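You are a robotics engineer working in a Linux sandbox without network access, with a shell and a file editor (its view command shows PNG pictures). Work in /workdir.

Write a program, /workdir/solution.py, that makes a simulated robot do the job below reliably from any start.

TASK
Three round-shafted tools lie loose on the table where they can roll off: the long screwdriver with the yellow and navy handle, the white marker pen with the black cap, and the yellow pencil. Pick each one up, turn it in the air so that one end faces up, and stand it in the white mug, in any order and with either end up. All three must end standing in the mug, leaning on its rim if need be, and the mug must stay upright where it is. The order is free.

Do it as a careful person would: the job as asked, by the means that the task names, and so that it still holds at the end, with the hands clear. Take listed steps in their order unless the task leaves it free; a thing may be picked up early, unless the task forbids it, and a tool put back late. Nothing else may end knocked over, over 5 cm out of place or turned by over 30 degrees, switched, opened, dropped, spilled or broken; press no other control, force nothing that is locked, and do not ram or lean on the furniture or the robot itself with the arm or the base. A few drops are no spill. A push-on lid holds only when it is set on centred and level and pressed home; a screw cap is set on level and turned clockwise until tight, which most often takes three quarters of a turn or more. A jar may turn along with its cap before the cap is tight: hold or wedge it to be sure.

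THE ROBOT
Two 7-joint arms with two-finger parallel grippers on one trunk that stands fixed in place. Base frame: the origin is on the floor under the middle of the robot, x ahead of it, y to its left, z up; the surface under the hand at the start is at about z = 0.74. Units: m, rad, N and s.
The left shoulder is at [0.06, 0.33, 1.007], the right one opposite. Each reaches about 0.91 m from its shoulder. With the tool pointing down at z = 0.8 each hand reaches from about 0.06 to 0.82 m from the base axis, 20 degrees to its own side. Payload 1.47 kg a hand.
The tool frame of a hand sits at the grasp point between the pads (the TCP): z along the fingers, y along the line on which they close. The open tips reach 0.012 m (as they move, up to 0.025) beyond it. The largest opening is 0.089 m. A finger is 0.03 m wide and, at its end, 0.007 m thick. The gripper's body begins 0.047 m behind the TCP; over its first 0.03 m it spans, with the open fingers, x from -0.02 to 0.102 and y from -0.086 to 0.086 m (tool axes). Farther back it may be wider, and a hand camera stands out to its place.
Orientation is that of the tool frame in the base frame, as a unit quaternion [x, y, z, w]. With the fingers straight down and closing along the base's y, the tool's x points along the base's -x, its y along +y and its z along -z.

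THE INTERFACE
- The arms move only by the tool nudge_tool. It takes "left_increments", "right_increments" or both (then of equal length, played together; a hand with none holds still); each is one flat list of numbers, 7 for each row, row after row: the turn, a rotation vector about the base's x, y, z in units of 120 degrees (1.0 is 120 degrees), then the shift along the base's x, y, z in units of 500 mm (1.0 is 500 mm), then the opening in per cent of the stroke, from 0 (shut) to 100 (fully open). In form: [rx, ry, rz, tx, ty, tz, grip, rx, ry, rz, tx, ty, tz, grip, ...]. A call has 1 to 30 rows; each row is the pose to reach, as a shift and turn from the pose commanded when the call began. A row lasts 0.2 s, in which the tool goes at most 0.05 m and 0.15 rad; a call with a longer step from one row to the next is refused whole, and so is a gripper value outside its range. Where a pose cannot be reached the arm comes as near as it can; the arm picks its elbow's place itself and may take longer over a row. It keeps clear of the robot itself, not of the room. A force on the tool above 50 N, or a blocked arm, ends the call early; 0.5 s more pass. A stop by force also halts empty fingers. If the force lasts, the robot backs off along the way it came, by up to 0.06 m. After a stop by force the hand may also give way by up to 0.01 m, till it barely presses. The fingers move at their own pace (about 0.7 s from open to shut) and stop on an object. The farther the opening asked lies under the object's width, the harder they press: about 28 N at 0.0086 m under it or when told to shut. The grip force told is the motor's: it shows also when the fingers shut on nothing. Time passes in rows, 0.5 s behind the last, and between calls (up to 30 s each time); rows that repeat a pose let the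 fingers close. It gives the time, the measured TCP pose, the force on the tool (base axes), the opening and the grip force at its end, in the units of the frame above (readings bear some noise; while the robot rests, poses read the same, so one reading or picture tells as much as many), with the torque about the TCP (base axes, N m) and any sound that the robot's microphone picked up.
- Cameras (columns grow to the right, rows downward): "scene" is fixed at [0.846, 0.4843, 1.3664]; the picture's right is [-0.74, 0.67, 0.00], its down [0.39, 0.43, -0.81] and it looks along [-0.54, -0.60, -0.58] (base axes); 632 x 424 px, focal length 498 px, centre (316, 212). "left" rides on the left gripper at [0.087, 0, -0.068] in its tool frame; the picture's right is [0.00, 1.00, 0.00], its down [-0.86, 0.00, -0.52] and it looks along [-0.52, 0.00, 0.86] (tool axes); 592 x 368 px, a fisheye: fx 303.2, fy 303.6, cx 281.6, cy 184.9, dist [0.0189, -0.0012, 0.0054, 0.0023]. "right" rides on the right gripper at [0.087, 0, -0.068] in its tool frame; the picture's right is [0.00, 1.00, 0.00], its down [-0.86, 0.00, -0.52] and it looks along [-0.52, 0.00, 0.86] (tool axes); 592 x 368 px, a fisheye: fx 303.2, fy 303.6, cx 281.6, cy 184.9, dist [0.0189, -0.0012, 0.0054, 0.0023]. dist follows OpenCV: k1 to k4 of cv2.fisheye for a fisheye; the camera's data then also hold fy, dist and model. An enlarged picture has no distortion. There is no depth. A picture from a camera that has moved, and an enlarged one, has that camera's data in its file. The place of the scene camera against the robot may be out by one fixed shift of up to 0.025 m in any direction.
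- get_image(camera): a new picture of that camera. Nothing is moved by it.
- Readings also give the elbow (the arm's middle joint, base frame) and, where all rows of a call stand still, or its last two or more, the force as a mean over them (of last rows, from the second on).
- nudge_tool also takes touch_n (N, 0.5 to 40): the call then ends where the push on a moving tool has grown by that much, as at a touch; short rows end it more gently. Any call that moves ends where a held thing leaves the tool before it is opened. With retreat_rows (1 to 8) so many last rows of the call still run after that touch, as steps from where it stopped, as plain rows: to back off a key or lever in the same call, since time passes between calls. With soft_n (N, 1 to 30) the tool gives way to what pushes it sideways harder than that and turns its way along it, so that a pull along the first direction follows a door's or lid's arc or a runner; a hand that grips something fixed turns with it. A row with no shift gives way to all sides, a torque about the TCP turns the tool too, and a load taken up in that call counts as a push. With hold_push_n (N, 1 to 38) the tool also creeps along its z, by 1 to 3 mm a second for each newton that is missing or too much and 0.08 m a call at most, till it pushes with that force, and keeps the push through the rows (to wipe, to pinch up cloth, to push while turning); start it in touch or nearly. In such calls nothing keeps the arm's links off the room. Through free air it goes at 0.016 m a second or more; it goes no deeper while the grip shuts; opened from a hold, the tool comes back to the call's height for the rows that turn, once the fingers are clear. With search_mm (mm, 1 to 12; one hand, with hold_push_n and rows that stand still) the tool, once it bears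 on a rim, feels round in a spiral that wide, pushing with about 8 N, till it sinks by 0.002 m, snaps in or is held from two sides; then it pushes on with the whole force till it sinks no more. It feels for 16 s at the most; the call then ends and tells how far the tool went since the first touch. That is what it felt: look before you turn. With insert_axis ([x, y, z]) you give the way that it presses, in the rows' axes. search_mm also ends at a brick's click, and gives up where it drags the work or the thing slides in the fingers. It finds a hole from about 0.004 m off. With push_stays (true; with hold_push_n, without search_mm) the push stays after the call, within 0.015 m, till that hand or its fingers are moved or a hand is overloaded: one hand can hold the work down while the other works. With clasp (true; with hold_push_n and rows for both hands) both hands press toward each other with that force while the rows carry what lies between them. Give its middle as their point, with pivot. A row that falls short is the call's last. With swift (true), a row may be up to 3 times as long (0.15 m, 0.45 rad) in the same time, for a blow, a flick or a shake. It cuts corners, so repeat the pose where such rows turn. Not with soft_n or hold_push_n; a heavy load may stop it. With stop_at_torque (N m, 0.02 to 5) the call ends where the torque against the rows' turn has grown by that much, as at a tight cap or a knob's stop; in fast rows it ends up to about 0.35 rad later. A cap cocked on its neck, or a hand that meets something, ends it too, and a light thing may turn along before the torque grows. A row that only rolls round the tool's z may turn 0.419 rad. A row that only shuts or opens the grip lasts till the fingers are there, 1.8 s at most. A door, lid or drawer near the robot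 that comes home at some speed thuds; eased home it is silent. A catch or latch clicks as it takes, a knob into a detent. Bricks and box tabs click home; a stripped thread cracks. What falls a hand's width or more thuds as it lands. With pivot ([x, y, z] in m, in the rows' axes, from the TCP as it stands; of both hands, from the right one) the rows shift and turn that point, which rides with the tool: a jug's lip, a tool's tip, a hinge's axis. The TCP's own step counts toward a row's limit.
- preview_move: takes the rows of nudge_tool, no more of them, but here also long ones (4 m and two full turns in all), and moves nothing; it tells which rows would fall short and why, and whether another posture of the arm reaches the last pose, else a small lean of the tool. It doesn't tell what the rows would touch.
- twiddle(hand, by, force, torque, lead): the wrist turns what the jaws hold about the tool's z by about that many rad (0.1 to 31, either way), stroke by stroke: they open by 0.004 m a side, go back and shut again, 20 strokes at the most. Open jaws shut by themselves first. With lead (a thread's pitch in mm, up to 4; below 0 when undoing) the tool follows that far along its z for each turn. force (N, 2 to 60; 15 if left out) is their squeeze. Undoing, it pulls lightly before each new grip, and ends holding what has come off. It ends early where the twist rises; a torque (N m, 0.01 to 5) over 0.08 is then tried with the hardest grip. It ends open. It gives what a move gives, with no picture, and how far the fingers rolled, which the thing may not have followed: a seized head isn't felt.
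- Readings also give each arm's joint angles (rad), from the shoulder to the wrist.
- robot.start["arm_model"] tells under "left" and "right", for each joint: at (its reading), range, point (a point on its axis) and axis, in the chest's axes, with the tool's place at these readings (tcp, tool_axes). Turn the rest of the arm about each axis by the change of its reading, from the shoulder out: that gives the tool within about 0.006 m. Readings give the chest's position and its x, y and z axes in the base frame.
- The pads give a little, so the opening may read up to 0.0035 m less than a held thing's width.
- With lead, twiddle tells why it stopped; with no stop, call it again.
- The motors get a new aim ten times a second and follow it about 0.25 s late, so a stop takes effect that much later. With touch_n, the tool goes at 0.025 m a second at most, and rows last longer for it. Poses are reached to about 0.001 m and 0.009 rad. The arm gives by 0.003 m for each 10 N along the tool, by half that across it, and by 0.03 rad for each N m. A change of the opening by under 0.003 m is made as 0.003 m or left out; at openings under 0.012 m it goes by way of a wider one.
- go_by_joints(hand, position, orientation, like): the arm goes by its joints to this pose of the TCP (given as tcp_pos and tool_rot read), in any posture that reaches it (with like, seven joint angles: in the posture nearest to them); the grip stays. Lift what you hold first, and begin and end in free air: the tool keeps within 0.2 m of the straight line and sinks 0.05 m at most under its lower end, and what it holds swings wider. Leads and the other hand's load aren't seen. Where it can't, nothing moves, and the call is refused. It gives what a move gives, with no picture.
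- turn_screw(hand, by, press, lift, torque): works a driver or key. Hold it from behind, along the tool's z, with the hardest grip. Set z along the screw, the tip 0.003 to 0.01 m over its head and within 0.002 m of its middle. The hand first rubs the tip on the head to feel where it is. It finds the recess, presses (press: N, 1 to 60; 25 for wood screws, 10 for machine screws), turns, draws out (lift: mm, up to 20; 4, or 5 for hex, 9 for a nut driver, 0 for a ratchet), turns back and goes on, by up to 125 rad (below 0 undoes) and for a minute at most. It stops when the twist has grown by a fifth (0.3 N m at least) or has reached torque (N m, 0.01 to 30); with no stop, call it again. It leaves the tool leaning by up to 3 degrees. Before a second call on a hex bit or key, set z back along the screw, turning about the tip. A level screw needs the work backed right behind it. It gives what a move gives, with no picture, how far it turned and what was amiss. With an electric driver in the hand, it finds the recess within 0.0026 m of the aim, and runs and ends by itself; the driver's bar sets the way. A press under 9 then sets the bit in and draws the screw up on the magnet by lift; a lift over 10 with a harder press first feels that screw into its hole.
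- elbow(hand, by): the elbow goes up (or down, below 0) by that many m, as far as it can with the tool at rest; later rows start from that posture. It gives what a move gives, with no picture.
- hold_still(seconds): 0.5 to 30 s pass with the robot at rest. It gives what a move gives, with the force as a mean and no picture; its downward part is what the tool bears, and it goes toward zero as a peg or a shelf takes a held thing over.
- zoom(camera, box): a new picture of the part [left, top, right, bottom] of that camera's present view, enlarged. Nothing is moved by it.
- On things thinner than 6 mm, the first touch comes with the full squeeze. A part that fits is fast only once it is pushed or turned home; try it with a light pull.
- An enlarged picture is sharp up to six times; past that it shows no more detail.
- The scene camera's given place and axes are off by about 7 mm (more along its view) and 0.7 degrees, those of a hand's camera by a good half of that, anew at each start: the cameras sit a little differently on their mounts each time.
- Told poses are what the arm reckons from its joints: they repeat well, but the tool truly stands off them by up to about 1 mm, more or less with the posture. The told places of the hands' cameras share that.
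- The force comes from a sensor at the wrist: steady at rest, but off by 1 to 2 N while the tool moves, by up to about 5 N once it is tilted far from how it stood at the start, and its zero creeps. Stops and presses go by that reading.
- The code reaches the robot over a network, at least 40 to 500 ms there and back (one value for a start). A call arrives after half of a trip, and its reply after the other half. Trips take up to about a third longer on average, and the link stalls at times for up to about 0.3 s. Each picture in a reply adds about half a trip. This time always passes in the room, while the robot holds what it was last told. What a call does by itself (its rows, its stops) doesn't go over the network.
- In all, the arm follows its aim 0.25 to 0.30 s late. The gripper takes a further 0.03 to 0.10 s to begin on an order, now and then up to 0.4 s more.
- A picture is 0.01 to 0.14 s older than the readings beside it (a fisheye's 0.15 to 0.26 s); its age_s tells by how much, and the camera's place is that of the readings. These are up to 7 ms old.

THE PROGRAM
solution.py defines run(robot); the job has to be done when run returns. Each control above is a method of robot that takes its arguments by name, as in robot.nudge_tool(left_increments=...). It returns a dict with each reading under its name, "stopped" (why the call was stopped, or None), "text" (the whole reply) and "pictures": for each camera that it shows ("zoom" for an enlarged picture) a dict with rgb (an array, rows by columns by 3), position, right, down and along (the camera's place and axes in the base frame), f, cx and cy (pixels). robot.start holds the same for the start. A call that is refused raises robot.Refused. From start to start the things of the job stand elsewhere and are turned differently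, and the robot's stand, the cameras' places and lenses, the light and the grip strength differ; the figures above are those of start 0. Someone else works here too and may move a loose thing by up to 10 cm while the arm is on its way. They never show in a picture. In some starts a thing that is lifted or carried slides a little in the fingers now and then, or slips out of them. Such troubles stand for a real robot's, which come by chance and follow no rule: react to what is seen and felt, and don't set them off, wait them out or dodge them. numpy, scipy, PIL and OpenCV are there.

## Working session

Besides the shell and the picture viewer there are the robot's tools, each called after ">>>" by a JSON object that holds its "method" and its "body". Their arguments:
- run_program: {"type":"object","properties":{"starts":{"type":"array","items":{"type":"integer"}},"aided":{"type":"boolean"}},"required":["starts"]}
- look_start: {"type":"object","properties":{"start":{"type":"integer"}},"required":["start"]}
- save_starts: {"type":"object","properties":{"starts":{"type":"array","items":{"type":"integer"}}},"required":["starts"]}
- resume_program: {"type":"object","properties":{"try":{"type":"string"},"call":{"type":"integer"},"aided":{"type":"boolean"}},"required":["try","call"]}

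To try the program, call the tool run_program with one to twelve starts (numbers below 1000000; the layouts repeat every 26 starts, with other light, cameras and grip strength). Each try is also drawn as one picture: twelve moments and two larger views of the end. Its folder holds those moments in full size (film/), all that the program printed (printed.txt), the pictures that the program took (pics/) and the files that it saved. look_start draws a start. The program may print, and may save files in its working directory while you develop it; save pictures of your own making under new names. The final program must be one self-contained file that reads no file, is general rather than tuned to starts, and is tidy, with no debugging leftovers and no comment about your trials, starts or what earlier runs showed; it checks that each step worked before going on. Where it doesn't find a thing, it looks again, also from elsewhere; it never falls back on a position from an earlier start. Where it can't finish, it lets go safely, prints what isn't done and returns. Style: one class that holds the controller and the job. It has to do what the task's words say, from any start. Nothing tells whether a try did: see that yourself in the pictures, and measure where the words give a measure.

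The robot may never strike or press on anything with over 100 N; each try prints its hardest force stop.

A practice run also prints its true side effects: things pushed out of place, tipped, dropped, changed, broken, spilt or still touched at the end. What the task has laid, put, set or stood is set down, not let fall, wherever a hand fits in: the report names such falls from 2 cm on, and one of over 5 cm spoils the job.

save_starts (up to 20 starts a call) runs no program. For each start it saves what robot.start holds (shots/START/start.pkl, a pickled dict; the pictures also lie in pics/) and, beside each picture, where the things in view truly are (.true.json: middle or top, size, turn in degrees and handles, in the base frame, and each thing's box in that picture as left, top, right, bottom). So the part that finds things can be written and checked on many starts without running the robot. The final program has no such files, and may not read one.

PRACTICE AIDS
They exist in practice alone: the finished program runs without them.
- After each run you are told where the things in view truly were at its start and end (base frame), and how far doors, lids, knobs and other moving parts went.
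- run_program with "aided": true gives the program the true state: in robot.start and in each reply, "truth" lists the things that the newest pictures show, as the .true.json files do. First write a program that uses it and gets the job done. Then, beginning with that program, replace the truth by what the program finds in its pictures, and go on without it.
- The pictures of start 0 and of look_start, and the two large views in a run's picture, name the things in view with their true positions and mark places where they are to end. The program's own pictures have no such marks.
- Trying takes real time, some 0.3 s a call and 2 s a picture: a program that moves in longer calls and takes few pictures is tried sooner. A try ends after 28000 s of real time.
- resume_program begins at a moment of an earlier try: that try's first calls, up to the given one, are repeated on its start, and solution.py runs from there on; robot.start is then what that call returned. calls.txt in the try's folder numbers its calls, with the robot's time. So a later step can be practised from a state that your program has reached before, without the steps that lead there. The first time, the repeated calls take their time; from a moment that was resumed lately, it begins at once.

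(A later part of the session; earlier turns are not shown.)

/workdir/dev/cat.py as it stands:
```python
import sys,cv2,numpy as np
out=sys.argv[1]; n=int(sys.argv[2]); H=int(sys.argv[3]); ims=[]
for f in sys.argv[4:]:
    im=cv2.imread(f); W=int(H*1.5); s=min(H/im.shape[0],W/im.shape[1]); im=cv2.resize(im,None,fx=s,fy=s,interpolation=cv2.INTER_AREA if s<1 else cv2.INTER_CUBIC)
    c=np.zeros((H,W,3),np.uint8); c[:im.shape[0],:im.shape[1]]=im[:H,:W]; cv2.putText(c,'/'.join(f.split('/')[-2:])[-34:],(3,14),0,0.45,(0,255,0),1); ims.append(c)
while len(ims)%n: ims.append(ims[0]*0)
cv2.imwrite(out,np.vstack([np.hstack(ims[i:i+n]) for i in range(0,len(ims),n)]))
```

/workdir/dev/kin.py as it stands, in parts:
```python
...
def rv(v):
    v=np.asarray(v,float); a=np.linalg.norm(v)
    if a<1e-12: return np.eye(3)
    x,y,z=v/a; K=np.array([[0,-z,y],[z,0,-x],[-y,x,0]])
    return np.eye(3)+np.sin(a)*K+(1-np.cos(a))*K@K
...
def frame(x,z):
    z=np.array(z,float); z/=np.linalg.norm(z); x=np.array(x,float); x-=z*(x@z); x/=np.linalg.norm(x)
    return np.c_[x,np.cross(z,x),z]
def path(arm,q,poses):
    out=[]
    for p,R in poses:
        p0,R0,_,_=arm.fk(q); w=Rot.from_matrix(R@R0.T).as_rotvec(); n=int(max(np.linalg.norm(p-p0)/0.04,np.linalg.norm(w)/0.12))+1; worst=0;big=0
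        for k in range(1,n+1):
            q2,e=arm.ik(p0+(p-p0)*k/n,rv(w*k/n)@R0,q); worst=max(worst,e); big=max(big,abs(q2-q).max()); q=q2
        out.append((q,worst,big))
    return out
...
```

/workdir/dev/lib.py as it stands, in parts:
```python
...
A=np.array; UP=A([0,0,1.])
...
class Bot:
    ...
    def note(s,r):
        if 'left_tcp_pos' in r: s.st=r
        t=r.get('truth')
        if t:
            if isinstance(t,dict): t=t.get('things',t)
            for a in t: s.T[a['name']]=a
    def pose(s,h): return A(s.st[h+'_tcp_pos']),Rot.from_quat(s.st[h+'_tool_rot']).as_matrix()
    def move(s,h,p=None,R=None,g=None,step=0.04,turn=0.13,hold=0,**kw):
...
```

>>> {"method": "run_program", "body": {"starts": [2], "aided": true}}

```text
start 2: the program ran to its end; ended at 119 s after 35 calls; force stops 0; side effects: none; picture: runs/006_start2/film.png
truly, at the start (base frame, m): marker pen middle [0.41, -0.165, 0.749], turned 0.0 degrees; mug middle [0.746, 0.077, 0.787], turned -73.0 degrees; pencil middle [0.761, -0.229, 0.744], turned 126.0 degrees; navy-striped screwdriver middle [0.523, 0.05, 0.755], turned -34.0 degrees; olive air stapler magazine slide middle [0.415, -0.11, 0.762], slid to 0.0 (shut 0.0, open 0.11); olive air stapler middle [0.441, -0.05, 0.762], turned -89.0 degrees; linen cover middle [0.522, 0.4, 0.779], its own corners [[0.291, 0.607, 0.751], [0.313, 0.17, 0.75], [0.747, 0.2, 0.742], [0.725, 0.622, 0.742]], 82% lying open; olive air stapler hose coupler middle [0.315, -0.034, 0.762], turned -89.0 degrees; olive air stapler trigger middle [0.47, -0.07, 0.762], turned to -0.0 degrees (shut 0.0, open 14.0); linen tie middle [0.273, 0.283, 0.696], its own corners [[0.268, 0.297, 0.619], [0.271, 0.265, 0.62], [0.3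, 0.269, 0.763], [0.299, 0.302, 0.762]], 28% lying open; backing strip middle [0.28, 0.365, 0.715], its own corners [[0.251, 0.551, 0.679], [0.296, 0.178, 0.67], [0.305, 0.179, 0.751], [0.285, 0.553, 0.751]], 44% lying open
truly, at the end (base frame, m): marker pen middle [0.41, -0.165, 0.749], turned 0.0 degrees; mug middle [0.753, 0.072, 0.787], turned -80.0 degrees; pencil middle [0.761, -0.229, 0.744], turned 126.0 degrees; navy-striped screwdriver middle [0.763, 0.083, 0.879], turned -51.0 degrees; olive air stapler magazine slide middle [0.415, -0.11, 0.762], slid to 0.0 (shut 0.0, open 0.11); olive air stapler trigger middle [0.47, -0.07, 0.762], turned to -0.0 degrees (shut 0.0, open 14.0); olive air stapler middle [0.441, -0.05, 0.762], turned -89.0 degrees; mobile phone middle [0.793, -0.083, 0.745], turned -102.0 degrees; linen cover middle [0.522, 0.4, 0.779], its own corners [[0.291, 0.607, 0.751], [0.313, 0.17, 0.75], [0.747, 0.2, 0.742], [0.725, 0.622, 0.742]], 82% lying open; spare seat pad middle [0.522, 0.4, 0.747], turned -87.0 degrees; olive air stapler hose coupler middle [0.315, -0.034, 0.762], turned -89.0 degrees
truly, parts that move: olive air stapler magazine slide slides from 0 (shut) to 110 (open) mm: 0 at the start, 0 to 0 on the way, 0 at the end; olive air stapler trigger turns from 0 (shut) to 14 (open) degrees: -0 at the start, -0 to -0 on the way, -0 at the end
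] 0.006 F [-0.2, -0.2, -0.8] T [0.05, 0.09, 0.02] w 0.0061 26.9 q [1.122, 0.613, -0.97, 1.66, 2.697, 0.503, -2.265] None 
    {'name': 'mug', 'centre': [0.746, 0.077, 0.787], 'yaw': -73.0, 'tilt': 0, 'foot_top_z': [0.74, 0.835], 'handles': [[0.762, 0.025, 0.795]]}
    {'name': 'navy-striped screwdriver', 'centre': [0.778, 0.079, 0.997], 'yaw': 160.0, 'tilt': 93, 'foot_top_z': [0.864, 1.129]}
expect centre [0.7687 0.0821 0.9977]
left t 51.2 to [0.7564 0.0878 0.982 ] err [-0.0008  0.0002  0.0009] 0.0023 F [-1.2, -0.1, 0.0] T [0.12, 0.32, 0.04] w 0.0061 27.4 q [1.124, 0.744, -0.955, 1.803, 2.913, 0.71, -2.389] None 
left t 52.6 to [0.7527 0.0895 0.9422] err [ 0.0028 -0.0014  0.0323] 0.0086 F [-0.2, -0.3, -0.9] T [0.04, 0.08, 0.04] w 0.0061 27.2 q [1.119, 0.756, -0.948, 1.805, 2.916, 0.717, -2.388] stopped in row 3 (left hand): the force on the tool changed by as much as was asked; the commanded pose now lies on the row's line, as far along as the tool got 
foot [0.7451 0.0927 0.7595] [0.7404 0.0952 0.787 ] [ 0.908 -0.419  0.   ]
    {'name': 'mug', 'centre': [0.753, 0.072, 0.787], 'yaw': -80.0, 'tilt': 0, 'foot_top_z': [0.74, 0.835], 'handles': [[0.762, 0.019, 0.795]]}
    {'name': 'navy-striped screwdriver', 'centre': [0.764, 0.084, 0.891], 'yaw': 42.0, 'tilt': 90, 'foot_top_z': [0.759, 1.023]}
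left t 54.7 to [0.7555 0.0881 0.9745] err [0.     0.0005 0.0001] 0.0102 F [-0.3, 0.0, 0.5] T [0.05, 0.1, 0.0] w 0.0221 0.0 q [1.119, 0.757, -0.949, 1.808, 2.927, 0.728, -2.391] None 
    {'name': 'mug', 'centre': [0.753, 0.072, 0.787], 'yaw': -80.0, 'tilt': 0, 'foot_top_z': [0.74, 0.835], 'handles': [[0.762, 0.019, 0.795]]}
    {'name': 'navy-striped screwdriver', 'centre': [0.763, 0.083, 0.879], 'yaw': -51.0, 'tilt': 90, 'foot_top_z': [0.747, 1.011]}
left t 56.3 to [0.6652 0.1297 0.9853] err [0.     0.     0.0001] 0.0096 F [-0.2, -0.4, 0.5] T [0.07, 0.1, 0.05] w 0.0221 0.0 q [1.368, 0.435, -1.126, 2.217, 2.901, 0.82, -2.592] None 
    {'name': 'mug', 'centre': [0.753, 0.072, 0.787], 'yaw': -80.0, 'tilt': 0, 'foot_top_z': [0.74, 0.835], 'handles': [[0.762, 0.019, 0.795]]}
    {'name': 'navy-striped screwdriver', 'centre': [0.763, 0.083, 0.879], 'yaw': -51.0, 'tilt': 90, 'foot_top_z': [0.747, 1.011]}
    {'name': 'mug', 'centre': [0.753, 0.072, 0.787], 'yaw': -80.0, 'tilt': 0, 'foot_top_z': [0.74, 0.835], 'handles': [[0.762, 0.019, 0.795]]}
    {'name': 'navy-striped screwdriver', 'centre': [0.763, 0.083, 0.879], 'yaw': -51.0, 'tilt': 90, 'foot_top_z': [0.747, 1.011]}
```

```bash
cd /workdir; grep TOUCH runs/006_start2/printed.txt; sed -n 20,29p runs/006_start2/printed.txt | cut -c1-260; cd runs/006_start2; python3 ../../dev/cat.py ../../dev/o.png 3 380 hover.png grip.png lift.png above.png in.png in4.png
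```

```text
TOUCH 100 0.089 [0.5003, -0.2992, 0.7519] [0.3, -0.4, 0.3]
TOUCH 70 0.0621 [0.5, -0.301, 0.7604] [-0.5, -0.5, 1.5]
TOUCH 45 0.04 [0.5003, -0.3, 0.7642] [-0.1, -0.3, 1.2]
TOUCH 25 0.0224 [0.4997, -0.2998, 0.7649] [0.1, 0.0, 0.3]
TOUCH 10 0.0083 [0.4995, -0.2996, 0.7648] [-0.2, 0.2, -0.1]
TOUCH 0 0.0 [0.5001, -0.3005, 0.7641] [-0.2, 0.1, 0.4]
left t 29.7 to [0.5918 0.0036 1.    ] err [ 0.0007  0.0007 -0.0003] 0.0049 F [0.3, -0.3, 0.1] T [0.03, 0.03, 0.0] w 0.025 0.1 q [1.086, 0.716, -0.902, 1.166, 0.541, 1.499, -1.29] None 
left t 32.2 to [0.5918 0.0036 0.88  ] err [-0.0002  0.0003 -0.0002] 0.005 F [0.1, -0.1, 0.0] T [0.01, 0.0, 0.0] w 0.025 0.1 q [1.225, 0.878, -1.025, 1.412, 0.756, 1.276, -0.447] None 
left t 37.3 to [0.5918 0.0036 0.78  ] err [ 0.0003  0.0006 -0.0003] 0.0021 F [0.1, 0.2, -0.1] T [-0.02, 0.01, 0.0] w 0.025 0.0 q [1.196, 1.004, -0.922, 1.477, 0.855, 1.098, -0.499] None 
left t 38.6 to [0.5918 0.0036 0.767 ] err [-0.0001  0.0001  0.0005] 0.0021 F [-0.1, -0.1, 0.2] T [0.01, -0.02, 0.0] w 0.025 0.1 q [1.201, 1.033, -0.929, 1.477, 0.888, 1.091, -0.513] None 
left t 40.8 to [0.5918 0.0036 0.767 ] err [-0.0002  0.     -0.0007] 0.0021 F [0.0, 0.3, 0.0] T [-0.05, -0.06, -0.04] w 0.0061 27.1 q [1.199, 1.035, -0.927, 1.477, 0.888, 1.089, -0.515] None 
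left t 43.5 to [0.5918 0.0036 0.87  ] err [-0.      0.0003 -0.0002] 0.0021 F [0.2, 0.0, -1.2] T [-0.09, -0.11, 0.0] w 0.0061 27.2 q [1.232, 0.89, -1.025, 1.429, 0.775, 1.253, -0.459] None 
    {'name': 'navy-striped screwdriver', 'centre': [0.524, 0.049, 0.849], 'yaw': -34.0, 'tilt': 8, 'foot_top_z': [0.816, 0.881]}
left t 45.6 to [0.5918 0.0036 1.05  ] err [-0.0002  0.0002 -0.0007] 0.0005 F [0.2, -0.1, -1.4] T [-0.09, -0.12, 0.0] w 0.0061 27.5 q [1.066, 0.777, -1.047, 0.974, 0.658, 1.681, -0.332] None 
left t 49.1 to [0.7654 0.0836 1.0815] err [ 0.0004  0.0003 -0.0001] 0.006 F [-0.2, -0.2, -0.8] T [0.05, 0.09, 0.02] w 0.0061 26.9 q [1.122, 0.613, -0.97, 1.66, 2.697, 0.503, -2.265] None 
    {'name': 'mug', 'centre': [0.746, 0.077, 0.787], 'yaw': -73.0, 'tilt': 0, 'foot_top_z': [0.74, 0.835], 'handles': [[0.762, 0.025, 0.795]]}
```

View /workdir/dev/o.png

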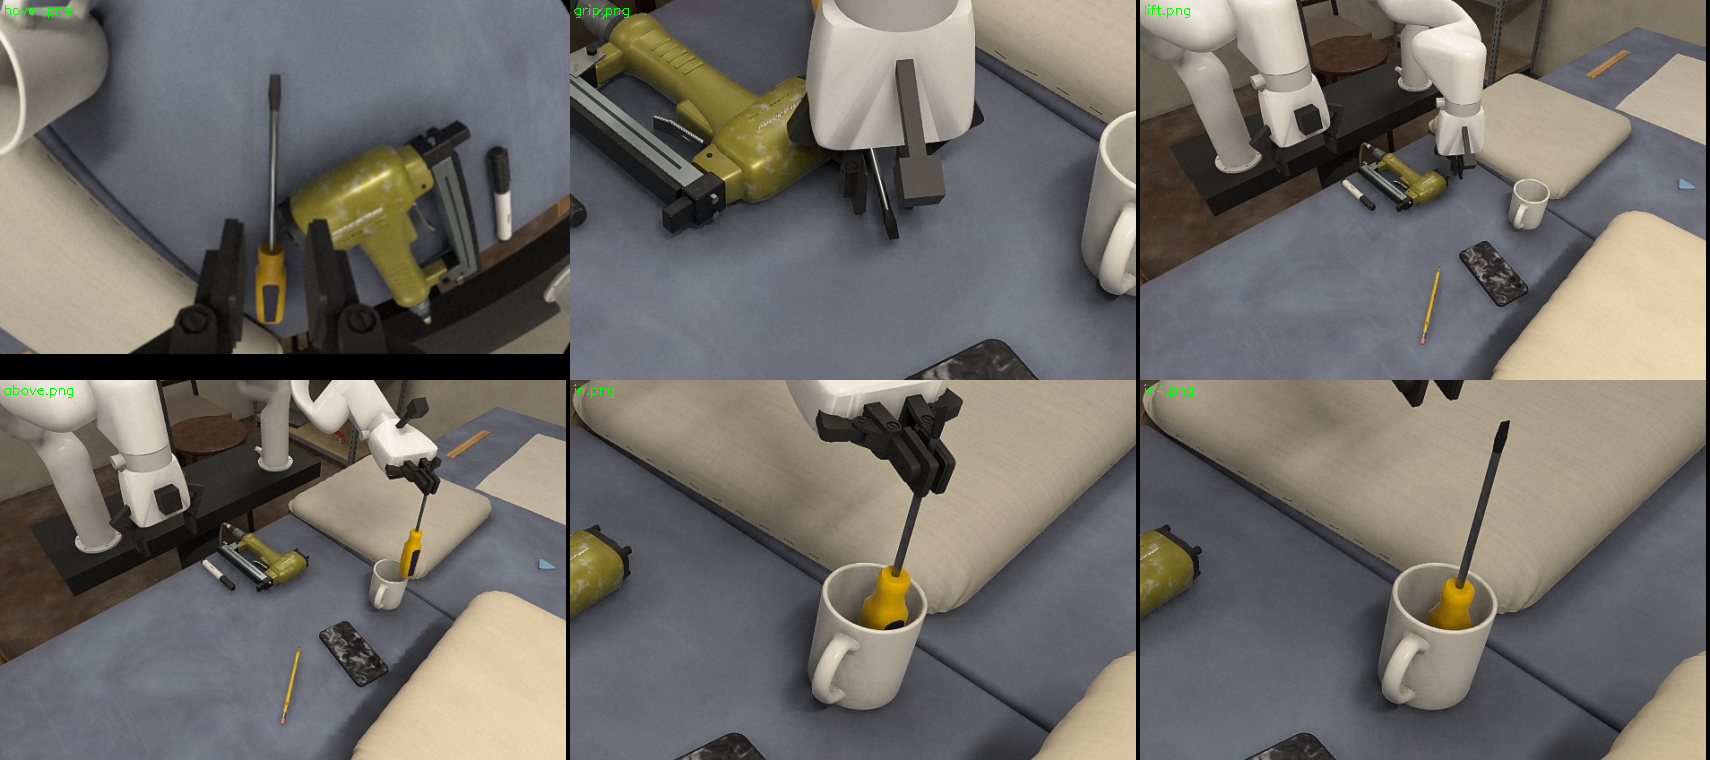

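```bash
cd /workdir
cat > solution.py <<'E'
import sys; sys.path.insert(0,'/workdir/dev')
from lib import *
def att(psi,z):
    z=A(z,float); z/=np.linalg.norm(z); ax=np.cross(-UP,z); s=np.linalg.norm(ax)
    return rv(ax/max(s,1e-9)*np.arctan2(s,-z[2]))@frame([np.cos(psi),np.sin(psi),0],-UP)
def run(robot):
    b=Bot(robot); V=[(h,robot.start['pictures'][h],b.pose(h)) for h in ('left','right')]
    for h,s in (('right',-1),('left',1)):
        for p,psi,z in (([0.45,0.22*s,1.02],-s*np.pi/2,[0,-0.8*s,-1]),([0.68,0.2*s,1.0],-s*0.2,[0.6,0,-1]),([0.5,0.2*s,1.0],-s*0.2,[0,0,-1])):
            b.move(h,p,att(psi,z),hold=2)
            r=robot.get_image(camera=h); b.note(r); V.append((h,r['pictures'][h],b.pose(h)))
        b.move(h,[0.36,0.42*s,1.03])
    pickle.dump(dict(V=V,T=b.T),open('survey.pkl','wb'))
E
```

```text
(no output)
```

>>> {"method": "run_program", "body": {"starts": [0,1,3,5,6,9,11,13,14,18,21,23], "aided": true}}

```text
start 0: the program ran to its end; ended at 23 s after 14 calls; force stops 0; side effects: none; picture: runs/007_start0/film.png
truly, at the start (base frame, m): marker pen middle [0.378, -0.114, 0.749], turned 179.0 degrees; mug middle [0.688, 0.12, 0.787], turned 0.0 degrees; pencil middle [0.558, -0.217, 0.744], turned 30.0 degrees; navy-striped screwdriver middle [0.473, 0.1, 0.755], turned -34.0 degrees; olive air stapler middle [0.391, 0.0, 0.762], turned -89.0 degrees; olive air stapler trigger middle [0.42, -0.02, 0.762], turned to -0.0 degrees (shut 0.0, open 14.0); olive air stapler hose coupler middle [0.265, 0.016, 0.762], turned -89.0 degrees; olive air stapler magazine slide middle [0.365, -0.06, 0.762], slid to 0.0 (shut 0.0, open 0.11); linen cover middle [0.472, 0.45, 0.779], its own corners [[0.241, 0.657, 0.751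], [0.263, 0.22, 0.75], [0.697, 0.25, 0.742], [0.675, 0.672, 0.742]], 82% lying open
truly, at the end (base frame, m): marker pen middle [0.378, -0.114, 0.749], turned 179.0 degrees; mug middle [0.688, 0.12, 0.787], turned 0.0 degrees; pencil middle [0.558, -0.217, 0.744], turned 30.0 degrees; navy-striped screwdriver middle [0.473, 0.1, 0.755], turned -34.0 degrees; linen cover middle [0.472, 0.45, 0.779], its own corners [[0.241, 0.657, 0.751], [0.263, 0.22, 0.75], [0.697, 0.25, 0.742], [0.675, 0.672, 0.742]], 82% lying open; backing strip middle [0.23, 0.415, 0.715], its own corners [[0.201, 0.601, 0.679], [0.246, 0.228, 0.67], [0.255, 0.229, 0.751], [0.235, 0.603, 0.751]], 44% lying open; linen tie middle [0.223, 0.333, 0.696], its own corners [[0.218, 0.347, 0.619], [0.221, 0.315, 0.62], [0.25, 0.319, 0.763], [0.249, 0.352, 0.762]], 28% lying open; yellow air stapler middle [0.383, -0.769, 0.762], turned -82.0 degrees; yellow air stapler hose coupler middle [0.256, -0.768, 0.762], turned -82.0 degrees; olive air stapler magazine slide middle [0.365, -0.06, 0.762], slid to 0.0 (shut 0.0, open 0.11)
truly, parts that move: olive air stapler trigger turns from 0 (shut) to 14 (open) degrees: -0 at the start, -0 to -0 on the way, -0 at the end; olive air stapler magazine slide slides from 0 (shut) to 110 (open) mm: 0 at the start, 0 to 0 on the way, 0 at the end
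right t 3.6 to [ 0.45 -0.22  1.02] err [ 0.0005 -0.0002 -0.0001] 0.0049 F [-0.3, -0.5, -0.2] T [0.1, -0.02, -0.01] w 0.0888 0.1 q [0.822, -0.394, -0.789, 2.299, 0.447, 1.117, -1.696] None 
right t 6.9 to [ 0.68 -0.2   1.  ] err [0.0001 0.0008 0.0005] 0.0045 F [0.3, 0.3, -0.4] T [-0.02, 0.0, -0.02] w 0.0888 0.0 q [0.763, 0.236, -0.565, 1.908, -0.002, 0.504, 0.047] None 
right t 8.9 to [ 0.5 -0.2  1. ] err [-0.0002  0.0003  0.0005] 0.0028 F [-0.1, -0.1, 0.1] T [0.01, -0.01, 0.0] w 0.0888 0.0 q [0.805, -0.066, -0.503, 2.009, -0.037, 1.189, 0.117] None 
right t 11.0 to [ 0.36 -0.42  1.03] err [-0.0001  0.     -0.0003] 0.004 F [-0.1, -0.1, 0.0] T [0.02, -0.01, 0.0] w 0.0888 0.0 q [0.586, -0.763, -0.641, 2.358, -0.428, 1.445, -0.052] None 
left t 14.6 to [0.45 0.22 1.02] err [ 0.0001  0.0001 -0.0008] 0.0044 F [0.6, -0.3, 0.2] T [0.03, 0.07, -0.08] w 0.0888 0.0 q [1.033, -0.501, -0.953, 2.306, 0.302, 1.073, -1.58] None 
left t 17.9 to [0.68 0.2  1.  ] err [ 0.0003  0.     -0.0002] 0.0056 F [0.1, -0.1, 0.1] T [-0.01, 0.01, 0.02] w 0.0888 0.0 q [0.974, 0.281, -0.798, 1.908, 0.159, 0.506, -0.07] None 
left t 19.9 to [0.5 0.2 1. ] err [ 0.0001  0.0002 -0.0003] 0.0028 F [0.4, 0.1, 0.1] T [-0.01, 0.05, 0.0] w 0.0888 0.1 q [1.082, -0.082, -0.77, 2.011, -0.063, 1.189, 0.136] None 
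left t 22.8 to [0.36 0.42 1.03] err [ 0.0003 -0.0006 -0.0003] 0.0037 F [0.3, -0.1, -0.2] T [0.02, 0.05, 0.01] w 0.0888 0.0 q [0.738, -0.841, -0.721, 2.346, -0.517, 1.504, 0.045] None

start 1: the program ran to its end; ended at 27 s after 14 calls; force stops 0; side effects: none; picture: runs/007_start1/film.png
truly, at the start (base frame, m): marker pen middle [0.36, -0.115, 0.749], turned 0.0 degrees; mug middle [0.688, 0.126, 0.787], turned -24.0 degrees; pencil middle [0.42, -0.269, 0.744], turned -133.0 degrees; navy-striped screwdriver middle [0.473, 0.1, 0.755], turned -34.0 degrees; olive air stapler middle [0.391, 0.0, 0.762], turned -89.0 degrees; olive air stapler trigger middle [0.42, -0.02, 0.762], turned to -0.0 degrees (shut 0.0, open 14.0); olive air stapler hose coupler middle [0.265, 0.016, 0.762], turned -89.0 degrees; olive air stapler magazine slide middle [0.365, -0.06, 0.762], slid to 0.0 (shut 0.0, open 0.11); linen cover middle [0.472, 0.45, 0.779], its own corners [[0.241, 0.657, 0.751], [0.263, 0.22, 0.75], [0.697, 0.25, 0.742], [0.675, 0.672, 0.742]], 82% lying open
truly, at the end (base frame, m): marker pen middle [0.36, -0.115, 0.749], turned 0.0 degrees; mug middle [0.688, 0.126, 0.787], turned -24.0 degrees; pencil middle [0.42, -0.269, 0.744], turned -133.0 degrees; navy-striped screwdriver middle [0.473, 0.1, 0.755], turned -34.0 degrees; linen cover middle [0.472, 0.45, 0.779], its own corners [[0.241, 0.657, 0.751], [0.263, 0.22, 0.75], [0.697, 0.25, 0.742], [0.675, 0.672, 0.742]], 82% lying open; backing strip middle [0.23, 0.415, 0.715], its own corners [[0.201, 0.601, 0.679], [0.246, 0.228, 0.67], [0.255, 0.229, 0.751], [0.235, 0.603, 0.751]], 44% lying open; linen tie middle [0.223, 0.333, 0.696], its own corners [[0.218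, 0.347, 0.619], [0.221, 0.315, 0.62], [0.25, 0.319, 0.763], [0.249, 0.352, 0.762]], 28% lying open; yellow air stapler middle [0.383, -0.769, 0.762], turned -82.0 degrees; yellow air stapler hose coupler middle [0.256, -0.768, 0.762], turned -82.0 degrees; olive air stapler magazine slide middle [0.365, -0.06, 0.762], slid to 0.0 (shut 0.0, open 0.11)
truly, parts that move: olive air stapler trigger turns from 0 (shut) to 14 (open) degrees: -0 at the start, -0 to -0 on the way, -0 at the end; olive air stapler magazine slide slides from 0 (shut) to 110 (open) mm: 0 at the start, 0 to 0 on the way, 0 at the end
right t 3.7 to [ 0.45 -0.22  1.02] err [-0.0002 -0.0005 -0.0005] 0.0058 F [-0.2, -0.2, 0.5] T [-0.02, -0.01, 0.01] w 0.0888 0.1 q [0.899, -0.421, -0.852, 2.295, 0.401, 1.112, -1.665] None 
right t 7.5 to [ 0.68 -0.2   1.  ] err [0.     0.0005 0.0002] 0.003 F [0.0, -0.1, 0.2] T [0.02, 0.0, 0.01] w 0.0888 0.0 q [0.826, 0.244, -0.634, 1.911, 0.04, 0.503, 0.017] None 
right t 10.1 to [ 0.5 -0.2  1. ] err [-0.0005 -0.0003  0.0003] 0.0037 F [0.2, -0.2, -0.1] T [0.03, 0.03, 0.0] w 0.0888 0.1 q [0.878, -0.07, -0.576, 2.011, -0.038, 1.189, 0.115] None 
right t 13.4 to [ 0.36 -0.42  1.03] err [0.0005 0.001  0.0003] 0.0037 F [0.0, 0.0, -0.1] T [0.0, 0.01, -0.01] w 0.0888 0.0 q [0.63, -0.778, -0.663, 2.353, -0.449, 1.461, -0.026] None 
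left t 17.2 to [0.45 0.22 1.02] err [-0.0002  0.      0.0002] 0.0048 F [-0.6, 0.1, 0.0] T [-0.01, -0.08, 0.07] w 0.0888 0.1 q [0.333, -0.279, -0.368, 2.276, 0.618, 1.218, -1.836] None 
left t 20.9 to [0.68 0.2  1.  ] err [0.0002 0.0005 0.0009] 0.0021 F [-0.1, 0.1, 0.1] T [-0.02, 0.0, 0.01] w 0.0888 0.0 q [0.375, 0.204, -0.157, 1.902, -0.178, 0.518, 0.161] None 
left t 23.6 to [0.5 0.2 1. ] err [-0.0003 -0.0001  0.    ] 0.0037 F [0.2, 0.1, 0.2] T [-0.02, 0.03, 0.0] w 0.0888 0.0 q [0.386, -0.056, -0.096, 2.007, -0.009, 1.192, 0.093] None 
left t 26.9 to [0.36 0.42 1.03] err [ 0.0006 -0.0003  0.0002] 0.0037 F [0.0, 0.1, 0.0] T [-0.02, -0.01, 0.01] w 0.0888 0.0 q [0.183, -0.614, -0.363, 2.37, -0.215, 1.361, -0.274] None

start 3: the program ran to its end; ended at 30 s after 14 calls; force stops 0; side effects: none; picture: runs/007_start3/film.png
truly, at the start (base frame, m): marker pen middle [0.41, -0.065, 0.749], turned 0.0 degrees; mug middle [0.747, 0.169, 0.787], turned 93.0 degrees; pencil middle [0.664, -0.269, 0.744], turned 124.0 degrees; navy-striped screwdriver middle [0.523, 0.15, 0.755], turned -34.0 degrees; olive air stapler middle [0.441, 0.05, 0.762], turned -89.0 degrees; olive air stapler hose coupler middle [0.315, 0.066, 0.762], turned -89.0 degrees; olive air stapler trigger middle [0.47, 0.03, 0.762], turned to -0.0 degrees (shut 0.0, open 14.0); olive air stapler magazine slide middle [0.415, -0.01, 0.762], slid to 0.0 (shut 0.0, open 0.11); linen cover middle [0.522, 0.5, 0.779], its own corners [[0.291, 0.707, 0.751], [0.313, 0.27, 0.75], [0.747, 0.3, 0.742], [0.725, 0.722, 0.742]], 82% lying open; linen tie middle [0.273, 0.383, 0.696], its own corners [[0.268, 0.397, 0.619], [0.271, 0.365, 0.62], [0.3, 0.369, 0.763], [0.299, 0.402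, 0.762]], 28% lying open; spare seat pad middle [0.522, 0.5, 0.747], turned -87.0 degrees; backing strip middle [0.28, 0.465, 0.715], its own corners [[0.251, 0.651, 0.679], [0.296, 0.278, 0.67], [0.305, 0.279, 0.751], [0.285, 0.653, 0.751]], 44% lying open
truly, at the end (base frame, m): marker pen middle [0.41, -0.065, 0.749], turned 0.0 degrees; mug middle [0.747, 0.169, 0.787], turned 93.0 degrees; pencil middle [0.664, -0.269, 0.744], turned 124.0 degrees; navy-striped screwdriver middle [0.523, 0.15, 0.755], turned -34.0 degrees; linen cover middle [0.522, 0.5, 0.779], its own corners [[0.291, 0.707, 0.751], [0.313, 0.27, 0.75], [0.747, 0.3, 0.742], [0.725, 0.722, 0.742]], 82% lying open; backing strip middle [0.28, 0.465, 0.715], its own corners [[0.251, 0.651, 0.679], [0.296, 0.278, 0.67], [0.305, 0.279, 0.751], [0.285, 0.653, 0.751]], 44% lying open; linen tie middle [0.273, 0.383, 0.696], its own corners [[0.268, 0.397, 0.619], [0.271, 0.365, 0.62], [0.3, 0.369, 0.763], [0.299, 0.402, 0.762]], 28% lying open; yellow air stapler middle [0.433, -0.719, 0.762], turned -82.0 degrees; yellow air stapler hose coupler middle [0.306, -0.718, 0.762], turned -82.0 degrees; yellow air stapler trigger middle [0.464, -0.736, 0.762], turned to -0.0 degrees (shut 0.0, open 14.0); olive air stapler hose coupler middle [0.315, 0.066, 0.762], turned -89.0 degrees
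truly, parts that move: olive air stapler trigger turns from 0 (shut) to 14 (open) degrees: -0 at the start, -0 to -0 on the way, -0 at the end; olive air stapler magazine slide slides from 0 (shut) to 110 (open) mm: 0 at the start, 0 to 0 on the way, 0 at the end; yellow air stapler trigger turns from 0 (shut) to 14 (open) degrees: -0 at the start, -0 to -0 on the way, -0 at the end
right t 3.8 to [ 0.45 -0.22  1.02] err [ 0.0002 -0.0002  0.    ] 0.002 F [1.1, -0.2, 0.0] T [0.03, 0.13, 0.1] w 0.0887 0.1 q [1.091, -0.546, -0.997, 2.307, 0.25, 1.061, -1.539] None 
right t 7.9 to [ 0.68 -0.2   1.  ] err [ 0.      0.0001 -0.0004] 0.0037 F [-0.2, -0.8, 0.2] T [0.09, -0.01, 0.06] w 0.0887 0.1 q [1.037, 0.302, -0.869, 1.904, 0.206, 0.515, -0.101] None 
right t 11.0 to [ 0.5 -0.2  1. ] err [ 0.0004 -0.0001 -0.0001] 0.0026 F [0.1, -0.2, 0.4] T [0.03, 0.02, 0.0] w 0.0887 0.0 q [1.178, -0.084, -0.864, 2.005, -0.07, 1.194, 0.143] None 
right t 14.8 to [ 0.36 -0.42  1.03] err [0.0012 0.0004 0.0005] 0.0048 F [-0.3, 0.0, 0.0] T [0.0, -0.04, 0.01] w 0.0887 0.0 q [0.787, -0.867, -0.744, 2.337, -0.546, 1.527, 0.079] None 
left t 18.8 to [0.45 0.22 1.02] err [ 0.0003 -0.0001  0.0003] 0.0032 F [-0.1, -0.1, 0.1] T [0.01, 0.0, 0.0] w 0.0887 0.1 q [0.438, -0.291, -0.459, 2.276, 0.59, 1.203, -1.815] None 
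left t 22.9 to [0.68 0.2  1.  ] err [-0.0002  0.0001  0.0005] 0.0037 F [0.0, -0.5, -0.2] T [0.06, -0.01, 0.05] w 0.0887 0.0 q [0.461, 0.206, -0.246, 1.909, -0.143, 0.51, 0.14] None 
left t 25.9 to [0.5 0.2 1. ] err [ 0.     -0.0001  0.    ] 0.0048 F [0.0, -0.4, -0.2] T [0.06, 0.01, 0.0] w 0.0887 0.1 q [0.476, -0.059, -0.183, 2.011, -0.014, 1.185, 0.101] None 
left t 29.6 to [0.36 0.42 1.03] err [ 0.0001 -0.0009  0.0001] 0.0033 F [-0.2, -0.3, 0.1] T [0.05, -0.02, 0.0] w 0.0887 0.1 q [0.272, -0.642, -0.428, 2.372, -0.257, 1.372, -0.225] None

start 5: the program ran to its end; ended at 26 s after 14 calls; force stops 0; side effects: none; picture: runs/007_start5/film.png
truly, at the start (base frame, m): marker pen middle [0.41, -0.165, 0.749], turned 0.0 degrees; mug middle [0.82, 0.077, 0.787], turned 24.0 degrees; pencil middle [0.709, -0.33, 0.744], turned -122.0 degrees; navy-striped screwdriver middle [0.523, 0.05, 0.755], turned -34.0 degrees; olive air stapler magazine slide middle [0.415, -0.11, 0.762], slid to 0.0 (shut 0.0, open 0.11); olive air stapler hose coupler middle [0.315, -0.034, 0.762], turned -89.0 degrees; olive air stapler middle [0.441, -0.05, 0.762], turned -89.0 degrees; olive air stapler trigger middle [0.47, -0.07, 0.762], turned to -0.0 degrees (shut 0.0, open 14.0); linen tie middle [0.273, 0.283, 0.696], its own corners [[0.268, 0.297, 0.619], [0.271, 0.265, 0.62], [0.3, 0.269, 0.763], [0.299, 0.302, 0.762]], 28% lying open; linen cover middle [0.522, 0.4, 0.779], its own corners [[0.291, 0.607, 0.751], [0.313, 0.17, 0.75], [0.747, 0.2, 0.742], [0.725, 0.622, 0.742]], 82% lying open
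truly, at the end (base frame, m): marker pen middle [0.41, -0.165, 0.749], turned 0.0 degrees; mug middle [0.82, 0.077, 0.787], turned 24.0 degrees; pencil middle [0.709, -0.33, 0.744], turned -122.0 degrees; navy-striped screwdriver middle [0.523, 0.05, 0.755], turned -34.0 degrees; linen cover middle [0.522, 0.4, 0.779], its own corners [[0.291, 0.607, 0.751], [0.313, 0.17, 0.75], [0.747, 0.2, 0.742], [0.725, 0.622, 0.742]], 82% lying open; backing strip middle [0.28, 0.365, 0.715], its own corners [[0.251, 0.551, 0.679], [0.296, 0.178, 0.67], [0.305, 0.179, 0.751], [0.285, 0.553, 0.751]], 44% lying open; linen tie middle [0.273, 0.283, 0.696], its own corners [[0.268, 0.297, 0.619], [0.271, 0.265, 0.62], [0.3, 0.269, 0.763], [0.299, 0.302, 0.762]], 28% lying open; olive air stapler magazine slide middle [0.415, -0.11, 0.762], slid to 0.0 (shut 0.0, open 0.11)
truly, parts that move: olive air stapler magazine slide slides from 0 (shut) to 110 (open) mm: 0 at the start, 0 to 0 on the way, 0 at the end; olive air stapler trigger turns from 0 (shut) to 14 (open) degrees: -0 at the start, -0 to -0 on the way, -0 at the end
right t 3.7 to [ 0.45 -0.22  1.02] err [ 0.0002  0.0006 -0.0004] 0.0022 F [0.0, 0.8, -0.9] T [0.03, 0.0, 0.01] w 0.0888 0.1 q [1.103, -0.557, -1.002, 2.311, 0.236, 1.054, -1.525] None 
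right t 7.4 to [ 0.68 -0.2   1.  ] err [ 0.0007  0.0002 -0.0007] 0.0015 F [0.9, -0.7, -0.4] T [0.09, 0.09, 0.04] w 0.0888 0.1 q [1.052, 0.312, -0.888, 1.899, 0.227, 0.52, -0.113] None 
right t 9.9 to [ 0.5 -0.2  1. ] err [0.0002 0.0001 0.0002] 0.004 F [-0.1, 0.1, -0.1] T [-0.01, -0.01, 0.01] w 0.0888 0.1 q [1.208, -0.087, -0.892, 2.005, -0.07, 1.192, 0.141] None 
right t 12.5 to [ 0.36 -0.42  1.03] err [-0.0007  0.0003 -0.0008] 0.002 F [0.0, 0.3, 0.3] T [-0.03, 0.0, 0.0] w 0.0888 0.0 q [0.799, -0.885, -0.75, 2.34, -0.555, 1.534, 0.086] None 
left t 16.3 to [0.45 0.22 1.02] err [-0.0002  0.0005 -0.0006] 0.0022 F [-0.1, -0.2, -0.1] T [0.0, -0.01, 0.03] w 0.0888 0.0 q [0.525, -0.309, -0.539, 2.285, 0.565, 1.182, -1.796] None 
left t 20.0 to [0.68 0.2  1.  ] err [-0.0006  0.      0.0001] 0.003 F [-0.2, -0.3, -0.1] T [0.02, -0.06, 0.07] w 0.0888 0.1 q [0.534, 0.209, -0.323, 1.909, -0.117, 0.511, 0.122] None 
left t 22.5 to [0.5 0.2 1. ] err [-0.0004 -0.0003  0.0003] 0.0073 F [0.0, 0.1, 0.2] T [-0.01, -0.01, 0.0] w 0.0888 0.1 q [0.553, -0.063, -0.257, 2.014, -0.019, 1.183, 0.108] None 
left t 25.8 to [0.36 0.42 1.03] err [ 0.001  -0.0001  0.0002] 0.0058 F [-0.1, -0.1, 0.0] T [0.01, -0.01, 0.0] w 0.0888 0.1 q [0.358, -0.665, -0.49, 2.368, -0.302, 1.382, -0.18] None

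start 6: the program ran to its end; ended at 24 s after 14 calls; force stops 0; side effects: none; picture: runs/007_start6/film.png
truly, at the start (base frame, m): marker pen middle [0.41, -0.165, 0.749], turned 0.0 degrees; mug middle [0.83, 0.071, 0.787], turned 18.0 degrees; pencil middle [0.778, -0.256, 0.744], turned 30.0 degrees; navy-striped screwdriver middle [0.523, 0.05, 0.755], turned -34.0 degrees; olive air stapler magazine slide middle [0.415, -0.11, 0.762], slid to 0.0 (shut 0.0, open 0.11); olive air stapler trigger middle [0.47, -0.07, 0.762], turned to -0.0 degrees (shut 0.0, open 14.0); olive air stapler middle [0.441, -0.05, 0.762], turned -89.0 degrees; olive air stapler hose coupler middle [0.315, -0.034, 0.762], turned -89.0 degrees; linen cover middle [0.522, 0.4, 0.779], its own corners [[0.291, 0.607, 0.751], [0.313, 0.17, 0.75], [0.747, 0.2, 0.742], [0.725, 0.622, 0.742]], 82% lying open; linen tie middle [0.273, 0.283, 0.696], its own corners [[0.268, 0.297, 0.619], [0.271, 0.265, 0.62], [0.3, 0.269, 0.763], [0.299, 0.302, 0.762]], 28% lying open
truly, at the end (base frame, m): marker pen middle [0.41, -0.165, 0.749], turned 0.0 degrees; mug middle [0.83, 0.071, 0.787], turned 18.0 degrees; pencil middle [0.778, -0.256, 0.744], turned 30.0 degrees; navy-striped screwdriver middle [0.523, 0.05, 0.755], turned -34.0 degrees; linen cover middle [0.522, 0.4, 0.779], its own corners [[0.291, 0.607, 0.751], [0.313, 0.17, 0.75], [0.747, 0.2, 0.742], [0.725, 0.622, 0.742]], 82% lying open; backing strip middle [0.28, 0.365, 0.715], its own corners [[0.251, 0.551, 0.679], [0.296, 0.178, 0.67], [0.305, 0.179, 0.751], [0.285, 0.553, 0.751]], 44% lying open; linen tie middle [0.273, 0.283, 0.696], its own corners [[0.268, 0.297, 0.619], [0.271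, 0.265, 0.62], [0.3, 0.269, 0.763], [0.299, 0.302, 0.762]], 28% lying open; olive air stapler magazine slide middle [0.415, -0.11, 0.762], slid to 0.0 (shut 0.0, open 0.11)
truly, parts that move: olive air stapler magazine slide slides from 0 (shut) to 110 (open) mm: 0 at the start, 0 to 0 on the way, 0 at the end; olive air stapler trigger turns from 0 (shut) to 14 (open) degrees: -0 at the start, -0 to -0 on the way, -0 at the end
right t 3.7 to [ 0.45 -0.22  1.02] err [0.0003 0.0001 0.0003] 0.0067 F [-0.8, 0.0, -1.3] T [0.12, -0.09, -0.07] w 0.0889 0.0 q [1.292, -0.77, -1.121, 2.314, -0.023, 1.033, -1.316] None 
right t 7.2 to [ 0.68 -0.2   1.  ] err [ 0.0003 -0.0004 -0.0001] 0.0049 F [-0.1, 0.5, -0.1] T [-0.05, -0.01, -0.04] w 0.0889 0.0 q [1.264, 0.438, -1.148, 1.888, 0.508, 0.564, -0.302] None 
right t 9.6 to [ 0.5 -0.2  1. ] err [-0.0001 -0.0005  0.0003] 0.0073 F [0.3, 0.0, -0.2] T [-0.01, 0.03, 0.01] w 0.0889 0.1 q [2.012, 0.278, -1.843, 2.005, 0.286, 1.22, -0.138] None 
right t 12.1 to [ 0.36 -0.42  1.03] err [-0.0006  0.0005 -0.0006] 0.0026 F [0.3, 0.3, -0.2] T [-0.04, 0.05, 0.0] w 0.0889 0.1 q [2.196, 0.67, -2.648, 2.37, 0.305, 1.389, -0.801] None 
left t 15.7 to [0.45 0.22 1.02] err [-0.0003  0.0006 -0.0002] 0.0059 F [0.4, -0.3, 0.6] T [0.08, 0.03, -0.03] w 0.0889 0.0 q [0.602, -0.323, -0.604, 2.283, 0.536, 1.173, -1.777] None 
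left t 19.3 to [0.68 0.2  1.  ] err [-0.0002 -0.0004 -0.0002] 0.0088 F [-0.1, -0.9, 1.8] T [0.11, 0.14, 0.08] w 0.0889 0.1 q [0.592, 0.215, -0.384, 1.913, -0.098, 0.497, 0.112] None 
left t 21.7 to [0.5 0.2 1. ] err [-0.0002  0.0001  0.0002] 0.0033 F [0.3, -0.3, -0.1] T [0.06, 0.05, 0.0] w 0.0889 0.0 q [0.611, -0.061, -0.316, 2.011, -0.019, 1.187, 0.105] None 
left t 24.1 to [0.36 0.42 1.03] err [-0.0004 -0.0001 -0.0005] 0.0059 F [0.2, -0.5, 0.4] T [0.06, 0.02, 0.01] w 0.0889 0.0 q [0.417, -0.689, -0.534, 2.367, -0.33, 1.398, -0.152] None

start 9: the program ran to its end; ended at 27 s after 14 calls; force stops 0; side effects: none; picture: runs/007_start9/film.png
truly, at the start (base frame, m): marker pen middle [0.46, -0.115, 0.749], turned 0.0 degrees; mug middle [0.798, 0.126, 0.787], turned 110.0 degrees; pencil middle [0.551, -0.223, 0.744], turned 124.0 degrees; navy-striped screwdriver middle [0.573, 0.1, 0.755], turned -34.0 degrees; olive air stapler hose coupler middle [0.365, 0.016, 0.762], turned -89.0 degrees; olive air stapler middle [0.491, 0.0, 0.762], turned -89.0 degrees; olive air stapler magazine slide middle [0.465, -0.06, 0.762], slid to 0.0 (shut 0.0, open 0.11); olive air stapler trigger middle [0.52, -0.02, 0.762], turned to -0.0 degrees (shut 0.0, open 14.0); linen tie middle [0.323, 0.333, 0.696], its own corners [[0.318, 0.347, 0.619], [0.321, 0.315, 0.62], [0.35, 0.319, 0.763], [0.349, 0.352, 0.762]], 28% lying open
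truly, at the end (base frame, m): marker pen middle [0.46, -0.115, 0.749], turned 0.0 degrees; mug middle [0.798, 0.126, 0.787], turned 110.0 degrees; pencil middle [0.551, -0.223, 0.744], turned 124.0 degrees; navy-striped screwdriver middle [0.573, 0.1, 0.755], turned -34.0 degrees; backing strip middle [0.33, 0.415, 0.715], its own corners [[0.301, 0.601, 0.679], [0.346, 0.228, 0.67], [0.355, 0.229, 0.751], [0.335, 0.603, 0.751]], 44% lying open; linen cover middle [0.572, 0.45, 0.779], its own corners [[0.341, 0.657, 0.751], [0.363, 0.22, 0.75], [0.797, 0.25, 0.742], [0.775, 0.672, 0.742]], 82% lying open; linen tie middle [0.323, 0.333, 0.696], its own corners [[0.318, 0.347, 0.619], [0.321, 0.315, 0.62], [0.35, 0.319, 0.763], [0.349, 0.352, 0.762]], 28% lying open; yellow air stapler hose coupler middle [0.356, -0.768, 0.762], turned -82.0 degrees
truly, parts that move: olive air stapler magazine slide slides from 0 (shut) to 110 (open) mm: 0 at the start, 0 to 0 on the way, 0 at the end; olive air stapler trigger turns from 0 (shut) to 14 (open) degrees: -0 at the start, -0 to -0 on the way, -0 at the end
right t 3.7 to [ 0.45 -0.22  1.02] err [ 0.0004 -0.0002  0.0002] 0.0015 F [0.0, 0.0, -0.1] T [0.01, 0.0, -0.01] w 0.0889 0.0 q [0.852, -0.405, -0.812, 2.297, 0.429, 1.114, -1.682] None 
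right t 7.5 to [ 0.68 -0.2   1.  ] err [0.0002 0.0006 0.0007] 0.0045 F [0.0, -0.1, 0.0] T [0.02, 0.0, -0.01] w 0.0889 0.1 q [0.785, 0.239, -0.592, 1.906, 0.014, 0.508, 0.03] None 
right t 10.1 to [ 0.5 -0.2  1. ] err [-0.0002  0.0001  0.0006] 0.0031 F [0.1, -0.2, -0.2] T [0.03, 0.01, -0.01] w 0.0889 0.0 q [0.833, -0.066, -0.531, 2.009, -0.037, 1.189, 0.113] None 
right t 13.5 to [ 0.36 -0.42  1.03] err [0.0007 0.0006 0.0005] 0.0023 F [0.0, -0.2, 0.0] T [0.02, -0.01, -0.01] w 0.0889 0.0 q [0.602, -0.763, -0.648, 2.353, -0.433, 1.45, -0.047] None 
left t 17.3 to [0.45 0.22 1.02] err [0.0002 0.0005 0.0002] 0.005 F [0.5, 0.2, -0.5] T [-0.05, 0.05, -0.05] w 0.0889 0.1 q [0.583, -0.321, -0.59, 2.286, 0.55, 1.171, -1.782] None 
left t 21.1 to [0.68 0.2  1.  ] err [0.0001 0.0005 0.0001] 0.0053 F [0.8, 0.1, 0.1] T [-0.02, 0.11, 0.0] w 0.0889 0.0 q [0.576, 0.213, -0.368, 1.913, -0.091, 0.499, 0.103] None 
left t 23.7 to [0.5 0.2 1. ] err [-0.0005  0.     -0.0002] 0.0054 F [-0.1, 0.0, 0.2] T [0.0, -0.01, 0.0] w 0.0889 0.1 q [0.599, -0.063, -0.302, 2.014, -0.021, 1.185, 0.106] None 
left t 27.1 to [0.36 0.42 1.03] err [ 0.0007 -0.0005  0.0008] 0.0054 F [0.1, -0.1, 0.2] T [0.03, 0.03, 0.0] w 0.0889 0.0 q [0.405, -0.682, -0.522, 2.363, -0.326, 1.396, -0.154] None

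start 11: the program ran to its end; ended at 28 s after 14 calls; force stops 0; side effects: none; picture: runs/007_start11/film.png
truly, at the start (base frame, m): marker pen middle [0.486, -0.114, 0.749], turned -4.0 degrees; mug middle [0.793, 0.131, 0.787], turned -36.0 degrees; pencil middle [0.683, -0.327, 0.744], turned 82.0 degrees; navy-striped screwdriver middle [0.523, 0.1, 0.755], turned -34.0 degrees; olive air stapler middle [0.441, 0.0, 0.762], turned -89.0 degrees; olive air stapler trigger middle [0.47, -0.02, 0.762], turned to -0.0 degrees (shut 0.0, open 14.0); olive air stapler hose coupler middle [0.315, 0.016, 0.762], turned -89.0 degrees; olive air stapler magazine slide middle [0.415, -0.06, 0.762], slid to 0.0 (shut 0.0, open 0.11); linen cover middle [0.522, 0.45, 0.779], its own corners [[0.291, 0.657, 0.751], [0.313, 0.22, 0.75], [0.747, 0.25, 0.742], [0.725, 0.672, 0.742]], 82% lying open; linen tie middle [0.273, 0.333, 0.696], its own corners [[0.268, 0.347, 0.619], [0.271, 0.315, 0.62], [0.3, 0.319, 0.763], [0.299, 0.352, 0.762]], 28% lying open
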